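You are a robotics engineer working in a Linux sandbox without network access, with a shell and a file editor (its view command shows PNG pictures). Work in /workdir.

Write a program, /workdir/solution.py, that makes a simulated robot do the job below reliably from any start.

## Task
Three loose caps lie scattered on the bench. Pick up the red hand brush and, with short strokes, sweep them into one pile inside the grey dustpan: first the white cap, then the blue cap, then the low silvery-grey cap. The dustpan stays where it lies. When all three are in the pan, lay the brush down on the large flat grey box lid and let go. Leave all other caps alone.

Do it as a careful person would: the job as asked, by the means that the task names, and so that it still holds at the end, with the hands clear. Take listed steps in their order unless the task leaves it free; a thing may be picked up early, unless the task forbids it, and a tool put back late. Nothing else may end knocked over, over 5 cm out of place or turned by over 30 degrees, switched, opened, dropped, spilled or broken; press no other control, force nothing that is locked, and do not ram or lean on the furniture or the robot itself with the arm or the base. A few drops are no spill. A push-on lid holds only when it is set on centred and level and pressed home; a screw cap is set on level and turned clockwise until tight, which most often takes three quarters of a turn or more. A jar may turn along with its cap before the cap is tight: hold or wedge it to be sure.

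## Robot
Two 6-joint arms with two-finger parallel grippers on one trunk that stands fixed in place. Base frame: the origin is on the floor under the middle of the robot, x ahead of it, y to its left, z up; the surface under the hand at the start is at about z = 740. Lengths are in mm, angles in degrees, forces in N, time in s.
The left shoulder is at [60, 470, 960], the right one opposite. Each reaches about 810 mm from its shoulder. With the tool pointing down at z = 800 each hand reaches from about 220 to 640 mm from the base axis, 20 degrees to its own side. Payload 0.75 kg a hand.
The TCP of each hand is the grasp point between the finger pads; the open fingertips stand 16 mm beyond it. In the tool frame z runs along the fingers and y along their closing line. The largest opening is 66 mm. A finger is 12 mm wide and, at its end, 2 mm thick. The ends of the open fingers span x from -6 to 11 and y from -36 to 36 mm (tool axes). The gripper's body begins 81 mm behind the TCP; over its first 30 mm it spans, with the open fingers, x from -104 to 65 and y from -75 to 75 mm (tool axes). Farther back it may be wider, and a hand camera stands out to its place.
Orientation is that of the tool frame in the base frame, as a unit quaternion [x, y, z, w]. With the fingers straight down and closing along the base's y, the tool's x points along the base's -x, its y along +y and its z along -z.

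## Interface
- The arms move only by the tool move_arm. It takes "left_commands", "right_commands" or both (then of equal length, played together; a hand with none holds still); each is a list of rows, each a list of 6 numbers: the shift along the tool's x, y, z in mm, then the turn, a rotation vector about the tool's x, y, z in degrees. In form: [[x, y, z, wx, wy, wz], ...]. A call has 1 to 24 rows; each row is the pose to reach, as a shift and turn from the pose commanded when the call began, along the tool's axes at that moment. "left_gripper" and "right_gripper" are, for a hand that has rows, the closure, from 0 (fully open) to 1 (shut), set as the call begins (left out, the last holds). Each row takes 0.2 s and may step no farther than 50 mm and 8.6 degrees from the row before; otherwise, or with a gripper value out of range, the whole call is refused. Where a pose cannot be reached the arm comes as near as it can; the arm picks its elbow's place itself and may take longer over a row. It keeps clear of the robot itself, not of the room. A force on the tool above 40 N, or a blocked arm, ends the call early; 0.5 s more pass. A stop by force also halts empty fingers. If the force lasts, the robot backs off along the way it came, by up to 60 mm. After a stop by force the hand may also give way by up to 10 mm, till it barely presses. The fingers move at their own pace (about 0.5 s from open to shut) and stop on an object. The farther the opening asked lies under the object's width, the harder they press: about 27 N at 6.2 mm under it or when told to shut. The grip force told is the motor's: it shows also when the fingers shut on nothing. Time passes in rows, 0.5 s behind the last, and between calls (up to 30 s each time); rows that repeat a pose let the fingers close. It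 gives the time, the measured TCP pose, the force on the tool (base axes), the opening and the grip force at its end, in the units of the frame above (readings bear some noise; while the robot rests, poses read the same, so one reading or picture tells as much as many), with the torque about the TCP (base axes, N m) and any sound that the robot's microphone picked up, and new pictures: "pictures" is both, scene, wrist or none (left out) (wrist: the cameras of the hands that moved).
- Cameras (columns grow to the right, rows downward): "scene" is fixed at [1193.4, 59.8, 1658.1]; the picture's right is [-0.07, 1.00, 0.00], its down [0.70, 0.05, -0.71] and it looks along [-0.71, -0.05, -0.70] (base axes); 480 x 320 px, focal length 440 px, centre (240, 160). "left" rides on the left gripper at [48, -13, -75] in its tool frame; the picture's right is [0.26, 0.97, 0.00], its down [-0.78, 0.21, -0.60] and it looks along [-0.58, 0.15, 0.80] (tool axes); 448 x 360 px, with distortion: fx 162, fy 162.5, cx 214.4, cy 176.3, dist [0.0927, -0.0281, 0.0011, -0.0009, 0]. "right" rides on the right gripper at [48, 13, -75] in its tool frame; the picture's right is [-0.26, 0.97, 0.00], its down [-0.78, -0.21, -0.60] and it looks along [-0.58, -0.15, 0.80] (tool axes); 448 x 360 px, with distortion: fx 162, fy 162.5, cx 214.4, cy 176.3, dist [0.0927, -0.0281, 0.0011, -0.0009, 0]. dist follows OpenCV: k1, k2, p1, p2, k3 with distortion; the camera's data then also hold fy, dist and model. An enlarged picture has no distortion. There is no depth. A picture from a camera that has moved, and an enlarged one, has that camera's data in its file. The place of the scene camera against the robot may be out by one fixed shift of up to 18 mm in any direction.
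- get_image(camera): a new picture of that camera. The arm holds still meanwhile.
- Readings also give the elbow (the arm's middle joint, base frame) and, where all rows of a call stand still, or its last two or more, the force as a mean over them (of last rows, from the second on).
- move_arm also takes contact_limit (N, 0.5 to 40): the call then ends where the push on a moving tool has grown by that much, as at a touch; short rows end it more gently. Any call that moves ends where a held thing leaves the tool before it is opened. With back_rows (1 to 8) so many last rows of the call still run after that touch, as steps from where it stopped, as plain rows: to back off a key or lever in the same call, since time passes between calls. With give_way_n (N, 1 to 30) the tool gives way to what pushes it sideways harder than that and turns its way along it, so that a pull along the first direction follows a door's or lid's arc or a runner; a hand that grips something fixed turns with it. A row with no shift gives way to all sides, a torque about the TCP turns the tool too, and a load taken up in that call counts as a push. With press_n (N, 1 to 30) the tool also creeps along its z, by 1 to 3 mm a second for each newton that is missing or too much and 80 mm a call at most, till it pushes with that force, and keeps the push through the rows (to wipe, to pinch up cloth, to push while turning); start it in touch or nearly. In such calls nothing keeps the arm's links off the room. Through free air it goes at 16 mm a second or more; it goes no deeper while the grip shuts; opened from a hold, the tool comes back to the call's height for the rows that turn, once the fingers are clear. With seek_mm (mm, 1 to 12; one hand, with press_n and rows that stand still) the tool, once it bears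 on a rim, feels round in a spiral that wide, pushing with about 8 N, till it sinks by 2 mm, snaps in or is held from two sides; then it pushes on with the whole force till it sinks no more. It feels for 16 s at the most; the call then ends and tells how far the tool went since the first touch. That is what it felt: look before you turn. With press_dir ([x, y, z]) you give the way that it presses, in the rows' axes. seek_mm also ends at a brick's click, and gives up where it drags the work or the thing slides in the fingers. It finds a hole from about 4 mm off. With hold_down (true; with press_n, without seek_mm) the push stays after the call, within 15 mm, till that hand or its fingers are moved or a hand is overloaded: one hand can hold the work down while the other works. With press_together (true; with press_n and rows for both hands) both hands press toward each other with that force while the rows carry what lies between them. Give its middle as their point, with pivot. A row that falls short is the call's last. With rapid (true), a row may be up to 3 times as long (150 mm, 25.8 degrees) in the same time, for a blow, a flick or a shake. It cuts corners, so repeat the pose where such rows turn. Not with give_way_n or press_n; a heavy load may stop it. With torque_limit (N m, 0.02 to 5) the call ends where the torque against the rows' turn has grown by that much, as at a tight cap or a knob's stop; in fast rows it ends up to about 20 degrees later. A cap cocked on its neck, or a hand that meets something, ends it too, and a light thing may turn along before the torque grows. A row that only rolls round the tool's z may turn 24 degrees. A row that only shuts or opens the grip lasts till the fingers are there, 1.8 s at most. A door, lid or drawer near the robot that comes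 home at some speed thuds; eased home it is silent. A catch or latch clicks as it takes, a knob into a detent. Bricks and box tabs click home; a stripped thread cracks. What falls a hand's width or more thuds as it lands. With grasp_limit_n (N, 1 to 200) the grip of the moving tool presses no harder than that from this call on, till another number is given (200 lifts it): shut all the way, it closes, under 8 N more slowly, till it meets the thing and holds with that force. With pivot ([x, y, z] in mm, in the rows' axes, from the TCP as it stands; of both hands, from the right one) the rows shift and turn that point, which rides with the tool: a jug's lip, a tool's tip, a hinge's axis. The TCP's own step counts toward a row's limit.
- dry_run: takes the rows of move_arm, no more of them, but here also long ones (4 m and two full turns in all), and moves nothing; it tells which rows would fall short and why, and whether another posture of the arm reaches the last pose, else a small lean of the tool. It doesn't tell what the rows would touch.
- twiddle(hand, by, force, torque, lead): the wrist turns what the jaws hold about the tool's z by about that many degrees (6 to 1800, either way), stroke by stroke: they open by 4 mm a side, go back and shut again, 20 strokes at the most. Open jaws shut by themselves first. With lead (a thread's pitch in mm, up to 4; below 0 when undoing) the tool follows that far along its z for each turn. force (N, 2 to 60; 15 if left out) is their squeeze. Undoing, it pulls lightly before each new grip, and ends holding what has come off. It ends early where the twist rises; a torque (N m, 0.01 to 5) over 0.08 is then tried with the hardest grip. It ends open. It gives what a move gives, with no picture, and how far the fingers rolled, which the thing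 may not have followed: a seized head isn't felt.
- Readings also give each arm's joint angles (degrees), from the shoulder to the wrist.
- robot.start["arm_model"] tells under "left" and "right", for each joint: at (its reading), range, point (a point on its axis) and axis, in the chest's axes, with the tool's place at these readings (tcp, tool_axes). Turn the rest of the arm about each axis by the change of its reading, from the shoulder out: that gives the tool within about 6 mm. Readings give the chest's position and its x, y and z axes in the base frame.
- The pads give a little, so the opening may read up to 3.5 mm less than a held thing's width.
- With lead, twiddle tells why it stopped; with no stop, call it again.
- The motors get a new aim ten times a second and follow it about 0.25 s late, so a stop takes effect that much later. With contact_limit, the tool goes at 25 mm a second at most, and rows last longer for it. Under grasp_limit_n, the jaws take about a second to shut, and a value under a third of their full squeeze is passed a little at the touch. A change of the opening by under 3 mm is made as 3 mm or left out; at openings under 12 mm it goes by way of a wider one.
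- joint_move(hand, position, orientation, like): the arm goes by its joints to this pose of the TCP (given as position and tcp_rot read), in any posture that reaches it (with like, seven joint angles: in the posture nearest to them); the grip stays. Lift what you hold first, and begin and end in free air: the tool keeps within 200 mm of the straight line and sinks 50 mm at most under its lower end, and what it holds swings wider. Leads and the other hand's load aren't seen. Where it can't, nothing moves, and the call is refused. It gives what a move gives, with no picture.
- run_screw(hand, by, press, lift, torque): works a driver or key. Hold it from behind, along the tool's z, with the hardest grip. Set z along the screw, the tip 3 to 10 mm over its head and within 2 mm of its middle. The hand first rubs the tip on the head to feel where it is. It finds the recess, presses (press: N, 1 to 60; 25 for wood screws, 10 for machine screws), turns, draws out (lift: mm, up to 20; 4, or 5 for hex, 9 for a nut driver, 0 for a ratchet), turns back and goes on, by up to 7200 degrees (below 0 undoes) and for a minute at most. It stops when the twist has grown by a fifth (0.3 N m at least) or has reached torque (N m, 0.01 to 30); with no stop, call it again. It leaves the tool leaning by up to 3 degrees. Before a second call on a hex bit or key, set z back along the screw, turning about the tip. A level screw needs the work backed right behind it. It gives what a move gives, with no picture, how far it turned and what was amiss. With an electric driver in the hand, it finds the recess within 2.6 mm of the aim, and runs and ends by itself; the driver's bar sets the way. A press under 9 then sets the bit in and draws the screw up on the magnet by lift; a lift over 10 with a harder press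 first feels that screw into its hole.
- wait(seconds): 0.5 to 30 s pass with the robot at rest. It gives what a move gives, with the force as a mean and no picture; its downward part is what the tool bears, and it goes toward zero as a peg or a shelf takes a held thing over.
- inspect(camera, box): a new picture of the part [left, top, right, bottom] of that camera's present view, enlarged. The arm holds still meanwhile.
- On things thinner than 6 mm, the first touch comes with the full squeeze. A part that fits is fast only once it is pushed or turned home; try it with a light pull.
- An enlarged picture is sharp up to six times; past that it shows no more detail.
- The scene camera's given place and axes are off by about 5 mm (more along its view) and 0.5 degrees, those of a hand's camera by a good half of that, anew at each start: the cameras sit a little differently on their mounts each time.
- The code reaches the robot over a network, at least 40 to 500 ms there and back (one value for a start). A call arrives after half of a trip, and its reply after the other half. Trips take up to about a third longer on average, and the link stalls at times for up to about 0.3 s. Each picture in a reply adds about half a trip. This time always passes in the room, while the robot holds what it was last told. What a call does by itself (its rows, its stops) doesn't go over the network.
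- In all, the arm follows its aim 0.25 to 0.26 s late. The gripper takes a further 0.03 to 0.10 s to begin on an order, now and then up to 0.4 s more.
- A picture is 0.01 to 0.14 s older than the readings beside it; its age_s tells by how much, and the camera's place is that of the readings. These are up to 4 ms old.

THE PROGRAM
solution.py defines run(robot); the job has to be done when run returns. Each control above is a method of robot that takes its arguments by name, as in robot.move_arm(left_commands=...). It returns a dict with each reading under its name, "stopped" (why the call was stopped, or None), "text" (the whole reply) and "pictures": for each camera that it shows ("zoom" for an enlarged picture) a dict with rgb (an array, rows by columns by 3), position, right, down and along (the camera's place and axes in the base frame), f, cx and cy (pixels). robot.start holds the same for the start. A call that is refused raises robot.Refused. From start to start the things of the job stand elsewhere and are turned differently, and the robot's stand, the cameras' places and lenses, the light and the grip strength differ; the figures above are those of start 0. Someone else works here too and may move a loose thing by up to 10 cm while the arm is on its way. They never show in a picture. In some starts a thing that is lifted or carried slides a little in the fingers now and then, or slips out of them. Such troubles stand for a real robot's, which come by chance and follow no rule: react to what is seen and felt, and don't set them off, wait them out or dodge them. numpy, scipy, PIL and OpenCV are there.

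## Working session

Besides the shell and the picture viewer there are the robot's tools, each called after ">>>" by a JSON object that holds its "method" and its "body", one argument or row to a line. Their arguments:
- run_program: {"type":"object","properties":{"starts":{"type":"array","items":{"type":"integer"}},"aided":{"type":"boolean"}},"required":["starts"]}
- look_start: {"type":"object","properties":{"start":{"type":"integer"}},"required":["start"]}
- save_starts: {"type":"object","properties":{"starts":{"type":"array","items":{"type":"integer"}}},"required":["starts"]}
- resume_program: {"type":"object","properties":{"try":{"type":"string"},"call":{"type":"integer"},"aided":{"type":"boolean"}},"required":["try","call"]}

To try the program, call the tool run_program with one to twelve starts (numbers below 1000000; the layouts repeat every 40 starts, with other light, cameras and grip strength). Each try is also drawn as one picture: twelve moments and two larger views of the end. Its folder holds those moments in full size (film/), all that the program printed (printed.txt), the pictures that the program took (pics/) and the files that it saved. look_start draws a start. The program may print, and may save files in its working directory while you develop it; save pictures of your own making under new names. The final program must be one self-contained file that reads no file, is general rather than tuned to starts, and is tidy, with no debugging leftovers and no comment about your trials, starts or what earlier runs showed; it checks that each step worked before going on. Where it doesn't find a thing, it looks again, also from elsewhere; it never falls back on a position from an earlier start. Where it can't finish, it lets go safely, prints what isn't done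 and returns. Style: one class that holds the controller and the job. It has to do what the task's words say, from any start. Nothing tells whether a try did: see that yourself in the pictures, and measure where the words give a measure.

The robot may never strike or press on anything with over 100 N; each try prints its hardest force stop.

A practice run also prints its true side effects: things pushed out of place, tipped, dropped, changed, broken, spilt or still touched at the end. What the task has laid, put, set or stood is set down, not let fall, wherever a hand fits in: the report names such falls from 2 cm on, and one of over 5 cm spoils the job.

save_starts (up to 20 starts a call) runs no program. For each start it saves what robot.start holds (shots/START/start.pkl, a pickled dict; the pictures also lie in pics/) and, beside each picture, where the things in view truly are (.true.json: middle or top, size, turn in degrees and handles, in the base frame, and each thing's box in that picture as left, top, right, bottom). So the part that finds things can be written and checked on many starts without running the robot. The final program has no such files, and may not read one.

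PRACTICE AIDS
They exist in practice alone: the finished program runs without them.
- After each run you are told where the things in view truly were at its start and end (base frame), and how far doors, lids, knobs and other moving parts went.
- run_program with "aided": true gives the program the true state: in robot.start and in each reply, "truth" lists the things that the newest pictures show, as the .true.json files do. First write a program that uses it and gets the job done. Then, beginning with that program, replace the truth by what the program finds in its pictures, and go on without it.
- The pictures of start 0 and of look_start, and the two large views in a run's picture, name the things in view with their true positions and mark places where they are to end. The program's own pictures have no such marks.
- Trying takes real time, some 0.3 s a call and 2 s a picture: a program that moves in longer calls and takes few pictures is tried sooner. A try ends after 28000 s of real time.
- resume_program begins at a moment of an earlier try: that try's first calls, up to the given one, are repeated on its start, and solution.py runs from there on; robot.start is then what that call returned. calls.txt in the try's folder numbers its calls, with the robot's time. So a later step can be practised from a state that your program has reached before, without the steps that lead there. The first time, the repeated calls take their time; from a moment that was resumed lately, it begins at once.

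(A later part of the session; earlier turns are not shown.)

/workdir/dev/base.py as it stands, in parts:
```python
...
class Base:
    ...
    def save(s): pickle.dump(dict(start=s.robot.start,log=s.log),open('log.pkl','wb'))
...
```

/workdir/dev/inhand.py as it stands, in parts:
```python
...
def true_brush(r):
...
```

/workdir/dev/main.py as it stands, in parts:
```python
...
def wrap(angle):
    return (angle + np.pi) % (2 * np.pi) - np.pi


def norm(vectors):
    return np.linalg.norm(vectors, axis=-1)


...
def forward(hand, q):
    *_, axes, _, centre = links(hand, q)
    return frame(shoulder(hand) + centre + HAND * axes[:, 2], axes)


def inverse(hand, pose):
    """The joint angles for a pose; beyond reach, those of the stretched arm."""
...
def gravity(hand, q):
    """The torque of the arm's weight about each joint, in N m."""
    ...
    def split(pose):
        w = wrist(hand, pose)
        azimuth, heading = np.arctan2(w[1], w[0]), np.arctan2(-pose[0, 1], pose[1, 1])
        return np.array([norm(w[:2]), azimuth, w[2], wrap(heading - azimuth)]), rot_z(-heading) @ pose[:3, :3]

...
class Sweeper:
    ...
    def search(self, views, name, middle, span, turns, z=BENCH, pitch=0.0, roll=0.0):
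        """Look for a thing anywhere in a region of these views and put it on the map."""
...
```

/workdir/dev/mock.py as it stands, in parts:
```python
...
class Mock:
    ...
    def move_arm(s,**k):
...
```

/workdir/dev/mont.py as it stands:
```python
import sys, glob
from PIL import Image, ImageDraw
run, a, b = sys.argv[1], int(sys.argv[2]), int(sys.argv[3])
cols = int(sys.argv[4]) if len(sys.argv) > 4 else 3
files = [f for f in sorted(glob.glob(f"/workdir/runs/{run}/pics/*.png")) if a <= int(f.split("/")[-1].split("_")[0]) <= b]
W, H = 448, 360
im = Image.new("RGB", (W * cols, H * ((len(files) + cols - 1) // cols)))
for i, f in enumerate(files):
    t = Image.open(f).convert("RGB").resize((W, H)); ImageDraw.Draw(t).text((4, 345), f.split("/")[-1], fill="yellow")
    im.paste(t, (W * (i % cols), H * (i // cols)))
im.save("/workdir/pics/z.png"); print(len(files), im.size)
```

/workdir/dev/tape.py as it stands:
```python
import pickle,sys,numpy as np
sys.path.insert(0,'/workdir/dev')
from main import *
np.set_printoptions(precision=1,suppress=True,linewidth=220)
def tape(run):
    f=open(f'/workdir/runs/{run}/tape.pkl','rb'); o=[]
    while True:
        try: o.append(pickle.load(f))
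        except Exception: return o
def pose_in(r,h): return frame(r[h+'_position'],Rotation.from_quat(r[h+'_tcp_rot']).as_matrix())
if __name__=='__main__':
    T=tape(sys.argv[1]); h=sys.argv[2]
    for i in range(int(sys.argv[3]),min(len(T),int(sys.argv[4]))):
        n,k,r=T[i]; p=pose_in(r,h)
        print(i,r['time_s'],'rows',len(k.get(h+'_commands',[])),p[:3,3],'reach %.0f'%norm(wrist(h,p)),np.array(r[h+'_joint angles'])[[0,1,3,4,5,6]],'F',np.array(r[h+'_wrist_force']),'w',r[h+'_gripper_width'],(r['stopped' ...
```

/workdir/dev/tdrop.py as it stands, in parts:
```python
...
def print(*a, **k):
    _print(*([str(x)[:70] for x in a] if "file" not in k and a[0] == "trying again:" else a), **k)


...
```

```bash
cd /workdir && grep -v "look\|track_caps" runs/067_start401/log.txt | cut -c1-170 | sed -n 1,75p
```

```text
[7 25s] search_brush True brush[ 335 -330]/6/r0/z0 e[-9  5]/0.0
[7 25s] survey 
   brush[ 336 -330]/6/r0/z0 e[-8  5]/-0.0
   pan[502 457]/-44 e[-6  4]/-0.4
   lid[ 634 -284]/90 e[-6  6]/0.1
   bench[224 503]/0
   white[586 -14] e[-7  3]
   blue[424 -21] e[-6  4]
   grey[326 101] e[-17   3]
   offs [ 0.4  0.  -0.  -1.1  1.7 -3.  -0.7 -0.2 -0.2  3.9  1.1  1.2]
[9 49s] check_brush right True brush[ 337 -331]/6/r0/z-0 e[-7  4]/-0.2
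[13 58s] take right w 35.5 seat 0/0
[23 77s] put brush[ 360 -140]/-75/r0/z0 e[-7  8]/-0.0
[25 85s] check_brush left True brush[ 362 -144]/-75/r0/z-0 e[-5  4]/0.1
[31 98s] settle -2/-8
[31 98s] take left w 21.4 seat -2/-8
[32 103s] find_cap white[586 -13] e[-7  4] pan[501 457]/-44 e[-7  4]/-0.3 age 3 seat -1/-8 w 21.4
[32 103s] next_stroke white at [ 389.1 -278. ] dir 98 turn 142 L 105.0 hold [  1. 116.  14. -28.]  price 19.9
[34 115s] sweep_stroke 
[35 118s] find_cap white[573  90] e[-7 -2] pan[501 457]/-44 e[-7  4]/-0.3 age 4 seat -2/-6 w 21.4 OFF along -1 side -2
[35 118s] next_stroke white at [ 307.9 -213.4] dir 128 turn 172 L 115.0 hold [  1. 116.  14. -28.]  price 17.2
[37 127s] sweep_stroke 
[38 130s] find_cap white[520 178] e[ 1 -3] pan[501 457]/-44 e[-7  4]/-0.3 age 5 seat 2/2 w 21.5 OFF along -13 side -13
[38 130s] next_stroke white at [ 208.6 -187.2] dir 136 turn 180 L 110.0 hold [  1. 116.   3. -14.]  price 15.4
[40 138s] sweep_stroke 
[41 141s] find_cap white[442 249] e[-5 -1] pan[501 456]/-44 e[-6  2]/0.0 age 0 seat 1/2 w 21.5 OFF along -4 side 3
[41 141s] next_stroke white at [ 100.2 -190. ] dir 136 turn -180 L 120.0 hold [  1. 116.  14.  14.]  price 13.1
[43 150s] sweep_stroke 
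[44 153s] find_cap white[360 326] e[-6  0] pan[501 456]/-44 e[-6  3]/-0.0 age 0 seat 0/2 w 21.5 OFF along -7 side 1
[44 153s] next_stroke white at [ -11.9 -191.7] dir 113 turn 157 L 100.0 hold [-1. 25.  3. 28.]  price 10.6
[47 168s] sweep_stroke 
[48 172s] find_cap white[319 416] e[-10   2] pan[501 455]/-44 e[-6  1]/0.0 age 0 seat -0/4 w 21.5 OFF along -1 side 1
[48 172s] next_stroke white at [-104.5 -153.9] dir 16 turn 60 L 105.0 hold [ -1.  25.   3. -14.]  price 8.3
[51 188s] sweep_stroke 
[52 191s] find_cap white[415 441] e[-8 -1] pan[501 453]/-44 e[-7  0]/-0.0 age 0 seat 0/4 w 21.5 OFF along -6 side -3
[52 191s] next_stroke white at [-52.6 -68.5] dir -22 turn 22 L 120.0 hold [  1. 116.   3.   0.] MOUNT gap 26 price 6.4
[55 203s] sweep_stroke 
[56 208s] find_cap white[421 434] e[-6 -5] pan[501 452]/-44 e[-7 -1]/-0.0 age 0 seat 8/12 w 21.5 OFF along -2 side -4
[70 234s] put brush[320 400]/-90/r0/z0 e[-10   5]/1.0
[71 236s] check_brush left True brush[323 397]/-91/r0/z-1 e[-7  2]/-0.3
[77 248s] settle 2/2
[77 248s] take left w 21.5 seat 2/2
[77 248s] next_stroke white at [-43.6 -70.9] dir -21 turn 22 L 110.0 hold [  1. 116.   3.   0.] MOUNT gap 16 price 6.2
[80 256s] sweep_stroke 
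[81 260s] find_cap white[451 422] e[-6  0] pan[502 454]/-44 e[-6  1]/0.2 age 0 seat 2/2 w 21.5 OFF along -2 side 0
[81 260s] next_stroke white at [-15.  -58.1] dir -6 turn 38 L 100.0 hold [  1. 116.   3.   0.]  price 3.7
[83 270s] sweep_stroke 
[85 277s] find_cap white[538 394] e[-5 -7] pan[501 453]/-44 e[-7  0]/0.1 age 0 seat -0/0 w 21.5 OFF along -10 side -18
[85 277s] next_stroke white at [ 67.7 -16.7] dir -29 turn 15 L 80.0 hold [  1. 120.  25.  14.]  price 2.4
[87 286s] sweep_stroke 
[88 291s] find_cap white[597 352] e[-3 -1] pan[501 454]/-44 e[-7  0]/0.0 age 0 seat 4/4 w 21.5 OFF along -8 side -8
[88 291s] next_stroke white at [139.8  -6.3] stays
[89 297s] find_cap blue[424 -21] e[-6  4] pan[500 453]/-44 e[-8  0]/0.0 age 1 seat 9/12 w 21.5
[99 317s] put brush[540  80]/-60/r0/z0 e[-8  4]/0.0
[100 320s] check_brush left True brush[542  81]/-59/r0/z-0 e[-6  5]/0.8
[106 332s] settle 0/-2
[106 332s] take left w 21.5 seat 0/-2
[106 332s] next_stroke blue at [ 274.2 -394. ] dir 84 turn 128 L 95.0 hold [ 1. 60.  3.  0.]  price 17.7
[108 343s] sweep_stroke 
[109 346s] find_cap blue[433  75] e[-9  3] pan[500 453]/-44 e[-8  0]/0.0 age 3 seat -0/-0 w 21.5 OFF along 1 side 2
[109 346s] next_stroke blue at [ 214.6 -318.9] dir 91 turn 135 L 110.0 hold [ 1. 25.  3.  0.]  price 16.0
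[111 353s] sweep_stroke 
[112 356s] find_cap blue[428 183] e[-10   1] pan[500 453]/-44 e[-8  0]/0.0 age 4 seat 0/4 w 21.5 OFF along -1 side 3
[112 356s] next_stroke blue at [ 135.7 -243.8] dir 121 turn 165 L 120.0 hold [ 1. 60.  3. 14.]  price 14.1
[114 364s] sweep_stroke 
[115 368s] find_cap blue[371 282] e[-7 -1] pan[500 454]/-44 e[-7  1]/0.0 age 0 seat 0/4 w 21.5 OFF along -6 side -2
[115 368s] next_stroke blue at [  26.3 -213.3] dir 114 turn 157 L 120.0 hold [-1. 25.  3. 14.]  price 11.8
[117 378s] sweep_stroke 
[128 400s] put brush[420  40]/-135/r0/z0 e[-12   5]/-1.0
[129 404s] check_brush left True brush[426  39]/-135/r0/z-2 e[-6  4]/-1.1
[135 416s] settle -1/-2
[135 416s] take left w 21.5 seat -1/-2
[136 421s] find_cap blue[370 281] e[-8 -2] pan[499 453]/-44 e[-8  0]/-0.1 age 0 seat 1/-0 w 21.5 OFF along -0 side 1
[136 421s] next_stroke blue at [  26.5 -213.2] dir 113 turn 158 L 120.0 hold [-1. 25.  3. 14.]  price 11.8
[138 432s] sweep_stroke 
```

```bash
cd /workdir && cat > dev/lipstat.py <<'EOF'
import re, glob, sys, numpy as np
rows = []
num = r"(-?\d+\.?\d*)"
for f in sorted(glob.glob("/workdir/runs/0[4-9]*/log.txt")):
    if int(f.split("/")[-2][:3]) < int(sys.argv[1]): continue
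    L = [l for l in open(f) if re.search(r"find_cap |next_stroke|sweep_stroke| put |take ", l)]
    ev = []
    for l in L:
        m = re.search(r"find_cap (\w+)\[\s*(-?\d+)\s+(-?\d+)\] e\[\s*(-?\d+)\s+(-?\d+)\] pan\[\s*(-?\d+)\s+(-?\d+)\]/(-?\d+) e\[\s*(-?\d+)\s+(-?\d+)\]/(-?[\d.]+) age (\w+)", l)
        if m:
            g = m.groups(); c = np.array(g[1:3], float); ce = np.array(g[3:5], float); p = np.array(g[5:7], float); a = np.radians(float(g[7])); pe = np.array(g[8:10], float)
            at = a - np.radians(float(g[10]))
            R = lambda a: np.array([[np.cos(a), np.sin(a)], [-np.sin(a), np.cos(a)]])
            ev.append(("cap", g[0], R(a) @ (c - p), R(at) @ (c - ce - p + pe), g[11], p - pe)); continue
        m = re.search(r"next_stroke (\w+) at \[\s*(\S+)\s+(\S+?)\s*\] dir (\S+) turn (\S+) L (\S+) hold \[(.*?)\] (MOUNT gap (\S+))?", l)
        if m: ev.append(("plan", m.group(1), float(m.group(2)), float(m.group(5)), float(m.group(6)), m.group(7), m.group(9))); continue
        if " put " in l: ev.append(("put",))
    for i, e in enumerate(ev):
        if e[0] == "plan" and -45 < e[2] < 15:
            before = [x for x in ev[:i] if x[0] == "cap"]; after = [x for x in ev[i:] if x[0] == "cap"]
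            if not before or not after or abs(before[-1][2][1]) > 115: continue
            b, a = before[-1], after[0]
            rows.append((f.split("/")[-2], e[1], e[2], b[3][0], b[3][1], e[3], e[4], e[6], a[3][0], a[3][1], np.linalg.norm(a[5] - b[5]), e[5], b[4]))
import pickle; pickle.dump(rows, open("/tmp/lip.pkl", "wb"))
fl = [r for r in rows if r[7] is not None and float(r[7]) < 25]
print("flicks", len(fl), "true depth after:", np.histogram([r[8] for r in fl], [-200, -40, -33, -27, -24, -21, -18, -15, -12, -9, -5, 0, 10, 30, 200]))
nx = [r for r in rows if r[7] is None and r[2] >= -22]
print("next", len(nx), "est-true depth", np.percentile([r[2] - r[3] for r in nx], [0, 1, 5, 50, 95, 99, 100]).round(1))
print("turn hist", np.histogram([abs(r[5]) for r in nx], [0, 5, 12, 20, 27, 35, 42, 50, 180]))
for r in nx:
    exp = np.array([r[3], r[4]]) + r[6] * np.array([np.cos(np.radians(r[5])), np.sin(np.radians(r[5]))])
    off = np.linalg.norm(exp - r[8:10])
    if off > 35 or r[10] > 6 or r[3] < -23: print(r[0], r[1], "est %.0f true %.0f,%.0f turn %.0f L %.0f -> %.0f,%.0f pan %.0f" % (*r[2:7], *r[8:11]), r[11], r[12])
EOF
python3 dev/lipstat.py 45
```

```text
flicks 205 true depth after: (array([ 0, 12, 63,  5,  7, 18, 34, 38, 21,  7,  0,  0,  0,  0]), array([-200,  -40,  -33,  -27,  -24,  -21,  -18,  -15,  -12,   -9,   -5,
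          0,   10,   30,  200]))
next 190 est-true depth [-6.6 -4.5 -3.2 -0.3  2.7  5.1  6.5]
turn hist (array([28, 47, 24, 34, 21, 23,  9,  4]), array([  0,   5,  12,  20,  27,  35,  42,  50, 180]))
051_start205 grey est -20 true -24,36 turn -45 L 45 -> -3,-7 pan 0   1. 120.  25. -28. 0
053_start257 white est -16 true -22,-52 turn 38 L 105 -> 12,-40 pan 0   1. 116.   3.   0. 0
053_start264 grey est -17 true -15,-49 turn 30 L 120 -> -11,3 pan 1   1. 120.  25.  28. 0
053_start266 grey est -10 true -9,-16 turn 30 L 110 -> 6,42 pan 1   1. 120.  25.  14. 0
053_start270 grey est -20 true -19,-8 turn 23 L 120 -> 2,37 pan 0   1. 120.  25.  14. 0
053_start270 grey est -1 true 2,37 turn -7 L 95 -> 49,30 pan 1  -1.  92.   3. -28. 0
056_start285 white est -18 true -15,-68 turn 38 L 110 -> -28,-81 pan 0   2. 128.  18.   0. 0
056_start285 white est -18 true -15,-71 turn 38 L 115 -> -19,-73 pan 0   2. 128.  18.   0. 0
056_start285 white est -20 true -19,-73 turn 38 L 115 -> -30,-79 pan 1   2. 128.  18.   0. 0
056_start285 white est -18 true -15,-84 turn 38 L 115 -> -10,-81 pan 1   2. 128.  18.   0. 0
056_start285 white est -11 true -10,-81 turn 38 L 105 -> -14,-83 pan 0   2. 128.  18.   0. 0
056_start287 white est -15 true -14,65 turn -38 L 110 -> -18,71 pan 0   2. 128.  18.   0. 0
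056_start287 blue est -21 true -21,76 turn -45 L 55 -> -21,71 pan 1   2. 128.  18.   0. 0
057_start117 blue est -12 true -13,53 turn -7 L 120 -> -13,53 pan 0  -1. 116.  14. -14. 0
057_start84 blue est -15 true -15,77 turn -15 L 120 -> -14,76 pan 1  -1. 116.   3.   0. 0
062_start157 white est -10 true -10,35 turn -22 L 95 -> -10,35 pan 0  -1.  92.   3. -14. 0
063_start303 grey est -13 true -12,-31 turn 30 L 120 -> -2,25 pan 0   1. 120.  25.  14. 0
063_start309 grey est -12 true -14,-27 turn 15 L 105 -> -13,-27 pan 1   1. 116.  14.  14. 0
067_start404 white est -11 true -14,67 turn -30 L 120 -> -14,68 pan 0  -1. 120.  25. -28. 0
```

```bash
cd /workdir && python3 dev/mont.py 066_start401 90 101 3
```

```text
5 (1344, 720)
```

View /workdir/pics/z.png

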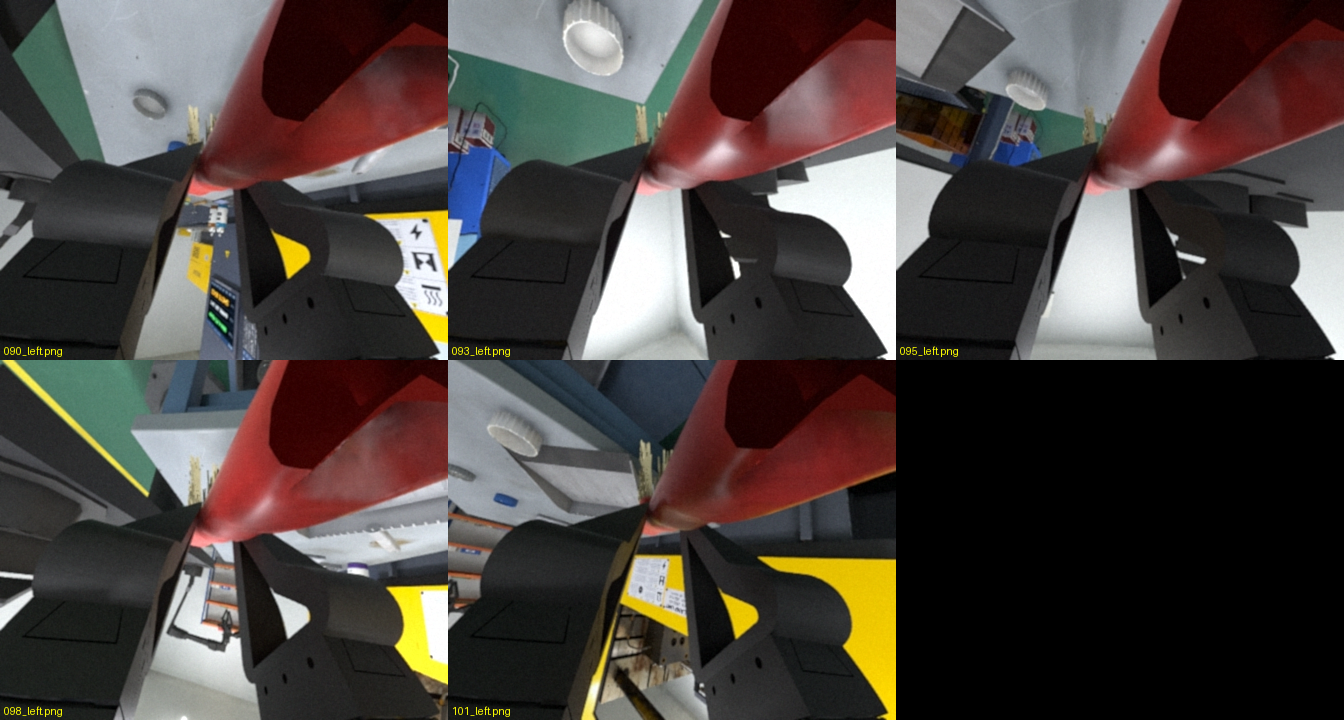

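```bash
cd /workdir && cat runs/066_start403/calls.txt | tr '\n' ';'; ls runs/066_start403/film runs/066_start403/pics | tr '\n' ' '; python3 - <<'EOF'
from PIL import Image
import glob
fs = sorted(glob.glob("/workdir/runs/066_start403/film/*.png"))[5:9]
im = Image.new("RGB", (1280, 960))
for i, f in enumerate(fs):
    t = Image.open(f); w, h = t.size
    im.paste(t.crop((int(w*.33), int(h*.03), int(w*.73), int(h*.56))).resize((640, 480), Image.LANCZOS), (640 * (i % 2), 480 * (i // 2)))
im.save("/workdir/pics/z.png"); print(fs, t.size)
EOF
grep -v "look\|track_caps" runs/067_start403/log.txt | cut -c1-170 | sed -n 1,22p
```

```text
1 4.5 s move_arm;2 6.6 s move_arm;3 10.1 s move_arm;4 14.6 s move_arm;5 17.1 s move_arm;6 22.4 s move_arm;7 25.1 s move_arm;8 42.0 s move_arm;9 45.7 s move_arm;10 50.0 s move_arm;11 52.3 s move_arm;12 54.0 s move_arm;13 56.1 s move_arm;14 57.6 s move_arm;15 59.7 s move_arm;16 61.2 s move_arm;17 62.7 s move_arm;18 64.3 s move_arm;19 65.8 s move_arm;20 66.8 s move_arm;21 68.5 s move_arm;22 70.2 s move_arm;23 72.3 s move_arm;24 76.1 s move_arm;25 80.6 s move_arm;26 85.6 s move_arm;27 88.9 s move_arm;28 91.6 s move_arm;29 101.3 s move_arm;runs/066_start403/film: 00_0s.png 01_7s.png 02_15s.png 03_42s.png 04_50s.png 05_56s.png 06_61s.png 07_67s.png 08_72s.png 09_89s.png 10_101s.png 11_101s.png  runs/066_start403/pics: 000_left.json 000_left.png 000_right.json 000_right.png 000_scene.json 000_scene.png 001_left.json 001_left.png 001_right.json 001_right.png 002_left.json 002_left.png 002_right.json 002_right.png 004_left.json 004_left.png 004_right.json 004_right.png 005_left.json 005_left.png 005_right.json 005_right.png 007_left.json 007_left.png 007_right.json 007_right.png 008_left.json 008_left.png 008_right.json 008_right.png 010_left.json 010_left.png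 010_right.json 010_right.png 013_right.json 013_right.png 034_left.json 034_left.png 037_right.json 037_right.png 039_right.json 039_right.png ['/workdir/runs/066_start403/film/05_56s.png', '/workdir/runs/066_start403/film/06_61s.png', '/workdir/runs/066_start403/film/07_67s.png', '/workdir/runs/066_start403/film/08_72s.png'] (640, 400)
[7 25s] search_brush True brush[ 235 -183]/-80/r0/z-1 e[-5  2]/0.1
[7 25s] survey 
   brush[ 236 -184]/-80/r0/z-2 e[-4  1]/-0.1
   pan[418 123]/89 e[-4  0]/-0.3
   lid[ 536 -340]/90 e[-4  0]/-0.2
   bench[192 453]/-0
   white[ 562 -104] e[-4  0]
   blue[334 -47] e[-3 -1]
   grey[255  54] e[-14   5]
   offs [-0.3 -0.2 -0.3  1.   0.6  2.3  1.1 -0.1 -0.  -2.9  0.3  0.1]
[9 50s] check_brush right True brush[ 235 -184]/-81/r0/z-1 e[-5  1]/-1.1
[13 60s] take right w 35.7 seat 0/0
[24 78s] put brush[ 300 -160]/-90/r0/z0 e[-4 -2]/0.0
[26 87s] check_brush left True brush[ 301 -161]/-91/r0/z-2 e[-3 -3]/-0.8
[32 99s] settle -1/-2
[32 99s] take left w 21.3 seat -1/-2
[33 104s] find_cap white[ 563 -104] e[-3  0] pan[419 123]/89 e[-3  1]/-0.2 age 3 seat -1/-2 w 21.3
[33 104s] next_stroke white at [-223.5 -149. ] dir -166 turn 105 L 95.0 hold [ -1. 116.  14. -28.]  price 15.9
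[35 115s] sweep_stroke 
[36 119s] find_cap white[ 469 -131] e[-7 -2] pan[419 123]/89 e[-3  1]/-0.2 age 4 seat -2/-4 w 21.3 OFF along 2 side 4
[36 119s] next_stroke white at [-252.8  -56.1] dir 179 turn 90 L 65.0 hold [ -1. 116.   3. -14.]  price 13.8
[38 128s] sweep_stroke 
```

View /workdir/pics/z.png

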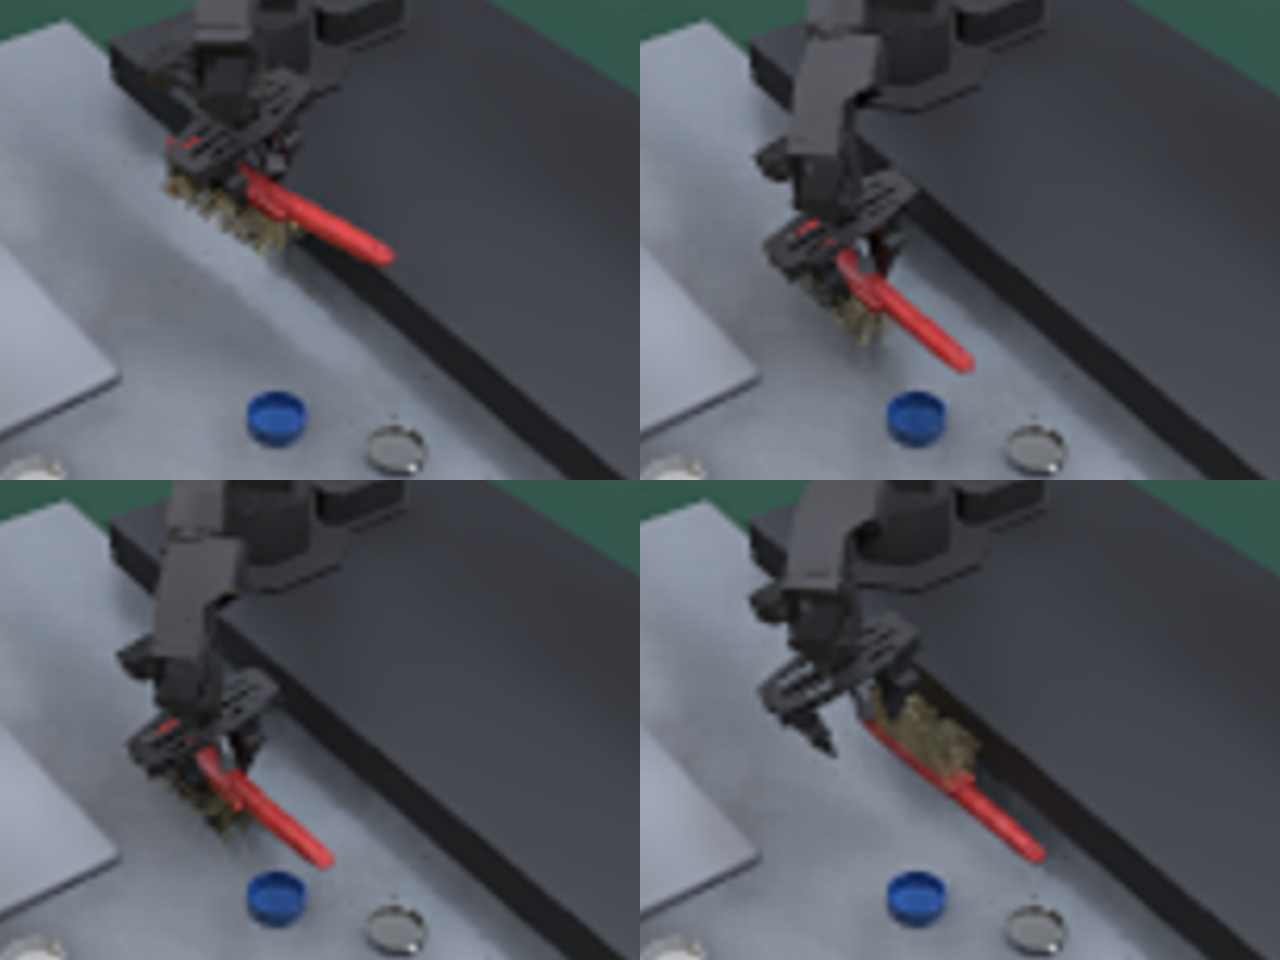

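```bash
cd /workdir && cat dev/rput4.py; cat > solution.py <<'EOF'
def run(robot):
    print({k: v for k, v in robot.start.items() if k.startswith("right") and "joint" not in k})
    r = robot.get_image(camera="right")
    print([t for t in r["truth"] if "brush" in t["name"]])
    robot.inspect(camera="scene", box=[170, 10, 330, 170])
    w = r["right_gripper_width"]
    for opening in (w + 5, 66):
        r = robot.move_arm(right_commands=[[0] * 6] * 3, right_gripper=1 - opening / 66, grasp_limit_n=200, pictures="both")
        print(r["right_position"], r["right_gripper_width"], r["right_wrist_force"], [t for t in r["truth"] if "brush" in t["name"]])
EOF
```

```text
from inhand import *
for run in sys.argv[1:]:
    T=tape(run)
    for i in range(2,len(T)-3):
        if T[i-1][2].get("holder")=="right" and T[i][2].get("holder") is None and T[i][1].get("right_gripper",0)>0.3:
            k=i-2
            while len(T[k][1].get("right_commands",[]))<=4 and i-k<12: k-=1
            t=[true_brush(T[j][2]) for j in range(k-1,i+3)]
            if None in t: continue
            P=[pose_in(T[j][2],"right") for j in range(k+1,i)]
            side=[local(P[-1],p[:3,3])[1] for p in P]
            print(run[:3],run[9:].ljust(3),"w %.1f %.1f"%(T[k][2]['right_gripper_width'],T[i-1][2]['right_gripper_width']),"reach %.0f"%norm(wrist("right",P[-1])),"side %4.1f"%(np.ptp(side[-4:])),"roll",*["%4.0f"%(wrap(b[1][2])/DEG) for b in [t[0]]+t[-7:]])
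```

>>> {"method": "resume_program", "body": {
  "try": "066_start403",
  "call": 20,
  "aided": true
}}

```text
start 403: the program crashed; ended at 68 s after 2 calls; force stops 0; side effects: hand brush is still touched; picture: runs/070_start403/film.png
truly, at the start (base frame, mm): hand brush middle [240.0, -185.0, 779.0], turned -80.0 degrees; ribbed cap middle [566.0, -104.0, 753.0], turned 4.0 degrees; dustpan middle [425.0, 294.0, 772.0], turned -91.0 degrees; ribbed cap middle [337.0, -46.0, 753.0], turned 156.0 degrees; short-shot cap middle [269.0, 49.0, 748.0], turned -76.0 degrees; packing box lid middle [540.0, -340.0, 749.0], turned -90.0 degrees; mould cleaner spray button middle [800.0, -245.0, 929.0], slid to -0.0 (shut 0.0, open 3.0); spare wear plate middle [730.0, -370.0, 751.0], turned -90.0 degrees; mould cleaner spray can middle [800.0, -245.0, 829.0], turned 175.0 degrees
truly, at the end (base frame, mm): hand brush middle [301.0, -160.0, 779.0], turned -90.0 degrees; ribbed cap middle [566.0, -104.0, 753.0], turned 4.0 degrees; dustpan middle [425.0, 294.0, 772.0], turned -91.0 degrees; ribbed cap middle [337.0, -46.0, 753.0], turned 156.0 degrees; short-shot cap middle [269.0, 49.0, 748.0], turned -76.0 degrees; packing box lid middle [540.0, -340.0, 749.0], turned -90.0 degrees
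truly, parts that move: mould cleaner spray button slides from 0 (shut) to 3 (open) mm: -0 at the start, -0 to -0 on the way, -0 at the end
{'right_position': [299.9, -188.7, 797.3], 'right_tcp_rot': [0.721, 0.685, -0.06, -0.081], 'right_wrist_force': [-6.4, -4.6, -2.3], 'right_moment': [0.27, -0.28, -0.05], 'right_gripper_width': 36.0, 'right_gripper_force': 11.5, 'right_elbow': [189.1, -343.0, 1207.1]}
[{'name': 'hand brush', 'centre': [301.0, -160.0, 779.0], 'size': [284.0, 36.0, 78.0], 'yaw': -90.0, 'tilt': 5, 'foot_top_z': [739.0, 820.0], 'handles': [[298.0, -75.0, 803.0]]}]
Traceback (most recent call last):
  File "solution.py", line 6, in run
    w = r["right_gripper_width"]
        ~^^^^^^^^^^^^^^^^^^^^^^^
KeyError: 'right_gripper_width'
```

```bash
cd /workdir && sed -i 's/w = r\["right_gripper_width"\]/w = robot.start["right_gripper_width"]/' solution.py; cat dev/inhand.py | head -50; sed -n 313,346p src/a_head.py
```

```text
from tape import *
from scipy.optimize import least_squares
def true_brush(r):
    b=[t for t in r.get("truth",[]) if t["name"]=="hand brush"]
    if not b: return None
    b=b[0]; d=np.array(b["handles"][0])-b["centre"]; ext=b["foot_top_z"][1]-b["foot_top_z"][0]
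    def res(v):
        R=rot_z(v[0])@rot_y(v[1])@rot_x(v[2])
        return [*(R@[-85,0,24]-d),(np.arccos(R[2,2])/DEG-b["tilt"]),wrap(v[0]-b["yaw"]*DEG)/DEG,abs(R[2])@[284,36,78]-ext]
    v=min((least_squares(res,[b["yaw"]*DEG,0.05,r0]) for r0 in (-0.3,0.3,3.1)),key=lambda o:o.cost).x
    R=rot_z(v[0])@rot_y(v[1])@rot_x(v[2]); return frame(b["centre"]-R@[0,0,39],R),v
if __name__=="__main__":
    T=tape(sys.argv[1]); h=sys.argv[2]; last=T[-1][2]["state"]
    for i in range(int(sys.argv[3]),min(len(T),int(sys.argv[4]))):
        r=T[i][2]; t=true_brush(r)
        if t is None or (len(sys.argv)>5 and not r["pictures"]): continue
        q=inverse(h,pose_in(r,h)); p=forward(h,q+last[SLOT[h]]+FLEX*gravity(h,q)); rel=GRIP["left"]@np.linalg.inv(p)@t[0]
        e=Rotation.from_matrix(rel[:3,:3]).as_euler("ZYX")/DEG
        print(i,"%.0fs"%r["time_s"],"brush",t[0][:3,3],"pitch roll",t[1][1:]/DEG,"| in hand ypr",e,"grip at",local(t[0],p[:3,3]),"w",r[h+"_gripper_width"],"pic" if r["pictures"] else "")


# The tool's pose in the brush's frame as each hand sweeps: the left holds the handle, the right the head.
GRIP = {"left": tool([GRIP_ALONG, 0, GRIP_HEIGHT], 0, GRIP_TILT), "right": tool([20, 0, 54], 0, 28 * DEG)}
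# Grips on the head by which the right hand can carry the brush, the plainest first.
HEAD_GRIPS = [tool([along, 0, 54], turn * DEG, tilt * DEG, roll * DEG) for tilt, along, roll, turn in
              sorted(product((0, 15, -15, 30, -30), (30, 48, 12), (0, 10, -10), (0, 180)),
                     key=lambda o: abs(o[0] - 5) / 15 + abs(o[1] - 30) / 12 + abs(o[2]) / 4 + o[3] / 900)]


def pinch(along, z, facing, tilt, roll=0.0):
    """The tool's pose when its fingertips hold the handle here; facing -1 puts the camera on the head's side."""
    axes = rot_x(roll) @ tool([0, 0, 0], np.pi * (facing < 0), facing * tilt)[:3, :3]
    return frame([along, 0, z] - 7 * axes[:, 2], axes)


def rolling(along, side, facing, tilt):
    """Tool poses, over the footprint of a brush on this side, that roll it onto its back.

    The hand takes the square handle over its corners, so that it leans first one way, then the other.
    """
    return [shifted(pinch(along, 22, facing, tilt, side * (a - 135 * DEG)), [0, side * 17 * np.cos(a), 0])
            for a in np.linspace(94, 162, 15) * DEG]


def eased(hand, grip):
    """The grip as the fingers shut or open: the left hand tips forward, to keep its camera off the handle."""
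    return tipped(grip, 7 * DEG * (hand == "left"))


def body_points(grip, opening):
    """Upright discs (x, y, lowest z, radius), in the brush's frame, that cover the brush and the hand."""
    brush = [(x, 0, z, r) for x in (-8, 20, 48, 75, 100, 124) for z, r in ((0, 16), (50, 19))]
    brush += [(x, 0, 52, 12) for x in (-45, -75, -105, -132)] + [(131, 0, 64, 15)]
```

>>> {"method": "resume_program", "body": {
  "try": "066_start403",
  "call": 20,
  "aided": true
}}

```text
start 403: the program ran to its end; ended at 72 s after 4 calls; force stops 0; side effects: hand brush is still touched; picture: runs/071_start403/film.png
truly, at the start (base frame, mm): hand brush middle [240.0, -185.0, 779.0], turned -80.0 degrees; ribbed cap middle [566.0, -104.0, 753.0], turned 4.0 degrees; dustpan middle [425.0, 294.0, 772.0], turned -91.0 degrees; ribbed cap middle [337.0, -46.0, 753.0], turned 156.0 degrees; short-shot cap middle [269.0, 49.0, 748.0], turned -76.0 degrees; packing box lid middle [540.0, -340.0, 749.0], turned -90.0 degrees; mould cleaner spray button middle [800.0, -245.0, 929.0], slid to -0.0 (shut 0.0, open 3.0); spare wear plate middle [730.0, -370.0, 751.0], turned -90.0 degrees; mould cleaner spray can middle [800.0, -245.0, 829.0], turned 175.0 degrees
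truly, at the end (base frame, mm): hand brush middle [291.0, -160.0, 779.0], turned -90.0 degrees; ribbed cap middle [566.0, -104.0, 753.0], turned 4.0 degrees; dustpan middle [425.0, 294.0, 772.0], turned -91.0 degrees; ribbed cap middle [337.0, -46.0, 753.0], turned 156.0 degrees; short-shot cap middle [269.0, 49.0, 748.0], turned -76.0 degrees; packing box lid middle [540.0, -340.0, 749.0], turned -90.0 degrees
truly, parts that move: mould cleaner spray button slides from 0 (shut) to 3 (open) mm: -0 at the start, -0 to -0 on the way, -0 at the end
{'right_position': [299.9, -188.7, 797.3], 'right_tcp_rot': [0.721, 0.685, -0.06, -0.081], 'right_wrist_force': [-6.4, -4.6, -2.3], 'right_moment': [0.27, -0.28, -0.05], 'right_gripper_width': 36.0, 'right_gripper_force': 11.5, 'right_elbow': [189.1, -343.0, 1207.1]}
[{'name': 'hand brush', 'centre': [301.0, -160.0, 779.0], 'size': [284.0, 36.0, 78.0], 'yaw': -90.0, 'tilt': 5, 'foot_top_z': [739.0, 820.0], 'handles': [[298.0, -75.0, 803.0]]}]
[300.0, -188.6, 797.5] 41.3 [3.0, 3.7, -0.7] [{'name': 'hand brush', 'centre': [299.0, -160.0, 779.0], 'size': [284.0, 36.0, 78.0], 'yaw': -90.0, 'tilt': 7, 'foot_top_z': [738.0, 820.0], 'handles': [[296.0, -75.0, 803.0]]}]
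[300.4, -188.7, 797.4] 66.1 [3.9, 3.7, -1.7] [{'name': 'hand brush', 'centre': [291.0, -160.0, 779.0], 'size': [284.0, 36.0, 78.0], 'yaw': -90.0, 'tilt': 19, 'foot_top_z': [736.0, 821.0], 'handles': [[283.0, -75.0, 802.0]]}]
```

```bash
cd /workdir/dev && cat > rroll.py <<'EOF'
from inhand import *
import glob
for run in sorted(glob.glob("/workdir/runs/0[4-9]*/tape.pkl")):
    run=run.split("/")[-2]
    if int(run[:3])<int(sys.argv[1]): continue
    try: T=tape(run)
    except Exception: continue
    for i in range(2,len(T)-3):
        if T[i-1][2].get("holder")=="right" and T[i][2].get("holder") is None and 0.3<T[i][1].get("right_gripper",0)<0.42:
            j=i-1
            while T[j][2].get("holder")=="right": j-=1
            def hand_roll(k):
                r=T[k][2]; q=inverse("right",pose_in(r,"right")); p=forward("right",q+r["state"][SLOT["right"]]+FLEX*gravity("right",q)); return p
            tb=[true_brush(T[k][2]) for k in (j,j+1,i-5,i-1,i,i+1,i+2)]
            if None in tb: continue
            def hr(k,b):
                p=hand_roll(k); y=p[:3,1]*np.sign(p[:3,1]@b[0][:3,1]); return np.arcsin(y[2])/DEG
            print(run[:3],run[9:].ljust(3),"hand roll take %5.1f put %5.1f"%(hr(j,tb[0]),hr(i-1,tb[3])),"w %.1f %.1f"%(T[j+1][2]['right_gripper_width'],T[i-1][2]['right_gripper_width']),"brush roll",*["%4.0f"%(wrap(b[1][2])/DEG) for b in tb])
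EOF
OMP_NUM_THREADS=1 timeout 570 python3 rroll.py 53 > /tmp/rroll.txt; wc -l /tmp/rroll.txt; awk '{ if ($6>5 || $6<-5) print }' /tmp/rroll.txt; echo; awk '{ if ($6<=5 && $6>=-5) h[$17]++ } END {for (k in h) print k, h[k]}' /tmp/rroll.txt | sort -n | tr '\n' ';';  awk '{ if ($6<=5 && $6>=-5 && ($20>3 || $20<-3 || $17>3 || $17<-3)) print }' /tmp/rroll.txt
```

```text
279 /tmp/rroll.txt

-8 2;-6 1;-5 4;-4 1;-3 6;-2 9;-1 69;-0 46;0 64;1 59;2 8;3 4;4 3;5 1;6 1;8 1;056 294 hand roll take  -0.0 put   1.3 w 33.7 33.7 brush roll   -4   -4   -3   -2   -9  -23  179
057 157 hand roll take   0.1 put  -0.3 w 35.4 35.4 brush roll    0   -0   -2   -1   -9  -22 -142
058 117 hand roll take  -0.2 put   0.3 w 34.8 34.8 brush roll    1    2    2    2   21   90   90
058 157 hand roll take   0.1 put  -0.0 w 34.6 35.0 brush roll   -2   -2   -7   -8  -14  -26 -180
058 286 hand roll take  -0.1 put  -0.1 w 33.7 33.3 brush roll    0    1    0    4    0    0    0
058 286 hand roll take  -0.2 put  -0.4 w 34.0 33.3 brush roll    0    0    0    5    1    0    0
058 286 hand roll take  -0.3 put  -0.3 w 34.0 34.0 brush roll   -2   -1   -0    1   -9  -22  180
058 289 hand roll take  -0.1 put   0.6 w 33.9 33.6 brush roll   -0    1   -0   -4   -1   -0   -0
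058 289 hand roll take  -0.1 put   0.3 w 33.0 33.3 brush roll    0   -0   -1    2   11   26  151
058 289 hand roll take  -0.1 put  -0.0 w 33.9 33.6 brush roll    1   -0   -0    4   -2   -0   -0
058 289 hand roll take   0.2 put  -0.1 w 34.6 34.6 brush roll    1    1   -2   -2  -13  -26 -180
058 293 hand roll take  -0.2 put  -0.0 w 34.5 34.4 brush roll   -4   -4   -5   -5   -2   -0   -0
058 293 hand roll take  -0.3 put   0.1 w 33.6 33.6 brush roll   -0   -0   -1    1    9   23  180
058 294 hand roll take   0.1 put  -0.0 w 35.6 35.6 brush roll   -0   -1    0   -0  -11  -23 -180
059 280 hand roll take  -0.9 put  -1.1 w 35.7 35.7 brush roll    0    0   -0    0    0    8   90
059 289 hand roll take  -0.0 put  -0.6 w 35.5 35.5 brush roll    0   -0    0    1    9   21   12
060 157 hand roll take   0.4 put  -0.7 w 35.4 35.4 brush roll   -0   -1   -1   -1    5    5    5
060 280 hand roll take  -1.7 put  -0.7 w 35.7 35.7 brush roll   -0    2    1    1    3   11   22
060 289 hand roll take  -0.4 put  -1.2 w 33.3 33.3 brush roll   -2   -1   -1   -3   10    9   25
061 157 hand roll take  -0.1 put   0.0 w 33.9 33.4 brush roll   -1   -1   -5   -6   -2    0    0
061 289 hand roll take   0.3 put   0.6 w 33.9 33.6 brush roll   -0    0    2   -5   -0   -0   -0
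061 293 hand roll take   0.1 put  -0.5 w 33.9 33.3 brush roll   -1   -1    0   -5   -4   -0   -0
061 294 hand roll take  -0.0 put   0.7 w 34.2 33.6 brush roll   -0   -1    5    6    4    0    0
061 294 hand roll take  -0.6 put  -0.4 w 34.6 34.3 brush roll    3    4    6    8   12   26   79
063 300 hand roll take  -0.4 put  -0.5 w 33.9 33.6 brush roll    0    1    2    4    0    0    0
063 301 hand roll take   0.3 put   0.6 w 34.3 34.3 brush roll   -3   -5   -6   -8  -11  -25  179
063 304 hand roll take   0.3 put  -0.6 w 34.3 33.6 brush roll   -1   -1    0   -5    0    0    0
```

```bash
cd /workdir && cat > solution.py <<'EOF'
def run(robot):
    print({k: v for k, v in robot.start.items() if k.startswith("right") and "joint" not in k})
    r = robot.get_image(camera="right")
    print([t for t in r["truth"] if "brush" in t["name"]])
EOF
cd dev; python3 inhand.py 067_start403 right 9 25
```

```text
9 50s brush [ 240. -185.  740.] pitch roll [ 0. -0.] | in hand ypr [-94.3   3.5  39.1] grip at [-19.7  17.9 235.2] w 66.1 pic
10 54s brush [ 240. -185.  740.] pitch roll [ 0. -0.] | in hand ypr [-179.1   25.2    0.1] grip at [ 49.7  -5.4 122.2] w 66.1 
11 56s brush [ 240. -185.  740.] pitch roll [ 0. -0.] | in hand ypr [-179.7   25.4    0.1] grip at [49.7 -5.6 56. ] w 66.1 
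12 58s brush [ 236.8 -185.9  740. ] pitch roll [-0.   1.1] | in hand ypr [-179.7   25.4    1.3] grip at [49.7 -1.3 55.7] w 35.7 
13 60s brush [ 238.6 -183.8  845. ] pitch roll [0.1 0.9] | in hand ypr [-179.8   25.5    1.1] grip at [49.4 -1.5 55.2] w 35.7 
14 62s brush [ 303.5 -159.   846. ] pitch roll [-0.1  2.2] | in hand ypr [179.7  25.    1.6] grip at [50.3 -0.6 55.2] w 35.7 
15 64s brush [ 300.3 -160.   767. ] pitch roll [ 0.1 -1. ] | in hand ypr [-180.    25.4   -1.2] grip at [50.2 -1.1 55.9] w 35.7 
16 65s brush [ 301.8 -160.   766. ] pitch roll [-0.   1.1] | in hand ypr [-179.9   25.3    1. ] grip at [50.3 -0.8 55.6] w 35.7 
17 67s brush [ 299.6 -158.8  747. ] pitch roll [ 0.4 -0.6] | in hand ypr [-179.9   25.5   -0.5] grip at [49.9 -1.7 56.2] w 35.7 
18 68s brush [ 301.7 -159.   743. ] pitch roll [-0.1  1.1] | in hand ypr [-179.8   25.2    1. ] grip at [50.2 -0.8 55.7] w 35.7 
19 70s brush [ 302.7 -159.   740. ] pitch roll [-0.  1.] | in hand ypr [-179.9   25.1    0.7] grip at [50.  -0.4 55.9] w 35.7 
20 71s brush [ 301.7 -158.   740. ] pitch roll [ 0.  -1.9] | in hand ypr [-179.8   24.7   -2.6] grip at [49.8 -1.3 55.7] w 36.0 
21 72s brush [ 303.7 -158.   740. ] pitch roll [-0.1  1.1] | in hand ypr [-179.8   24.9    0.4] grip at [49.7 -0.8 55.7] w 35.7 
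22 74s brush [ 304. -158.  740.] pitch roll [-0.  0.] | in hand ypr [179.8  24.5  -0.9] grip at [49.4 -1.4 56.1] w 40.9 
23 76s brush [ 304. -158.  740.] pitch roll [-0.  0.] | in hand ypr [179.5  24.8  -1. ] grip at [50.2 -1.1 55.9] w 65.8 
24 78s brush [ 304. -158.  740.] pitch roll [-0.  0.] | in hand ypr [179.7  25.1  -1.2] grip at [ 49.6   1.  124.2] w 65.8 
```

>>> {"method": "resume_program", "body": {
  "try": "066_start403",
  "call": 12,
  "aided": true
}}

```text
start 403: the program ran to its end; ended at 55 s after 1 calls; force stops 0; side effects: hand brush is still touched; picture: runs/072_start403/film.png
truly, at the start (base frame, mm): hand brush middle [240.0, -185.0, 779.0], turned -80.0 degrees; ribbed cap middle [566.0, -104.0, 753.0], turned 4.0 degrees; dustpan middle [425.0, 294.0, 772.0], turned -91.0 degrees; ribbed cap middle [337.0, -46.0, 753.0], turned 156.0 degrees; short-shot cap middle [269.0, 49.0, 748.0], turned -76.0 degrees; packing box lid middle [540.0, -340.0, 749.0], turned -90.0 degrees; mould cleaner spray button middle [800.0, -245.0, 929.0], slid to -0.0 (shut 0.0, open 3.0); spare wear plate middle [730.0, -370.0, 751.0], turned -90.0 degrees; mould cleaner spray can middle [800.0, -245.0, 829.0], turned 175.0 degrees
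truly, at the end (base frame, mm): hand brush middle [236.0, -186.0, 779.0], turned -80.0 degrees; ribbed cap middle [566.0, -104.0, 753.0], turned 4.0 degrees; dustpan middle [425.0, 294.0, 772.0], turned -91.0 degrees; ribbed cap middle [337.0, -46.0, 753.0], turned 156.0 degrees; short-shot cap middle [269.0, 49.0, 748.0], turned -76.0 degrees; packing box lid middle [540.0, -340.0, 749.0], turned -90.0 degrees
truly, parts that move: mould cleaner spray button slides from 0 (shut) to 3 (open) mm: -0 at the start, -0 to -0 on the way, -0 at the end
{'right_position': [239.6, -214.7, 797.1], 'right_tcp_rot': [0.667, 0.739, -0.066, -0.076], 'right_wrist_force': [-0.4, 0.2, 8.2], 'right_mean force': [0.4, 0.58, 7.74], 'right_moment': [-0.02, -0.06, 0.04], 'right_gripper_width': 36.0, 'right_gripper_force': 27.1, 'right_elbow': [156.8, -357.1, 1227.0]}
[{'name': 'hand brush', 'centre': [236.0, -186.0, 779.0], 'size': [284.0, 36.0, 78.0], 'yaw': -80.0, 'tilt': 5, 'foot_top_z': [739.0, 819.0], 'handles': [[220.0, -103.0, 803.0]]}]
```

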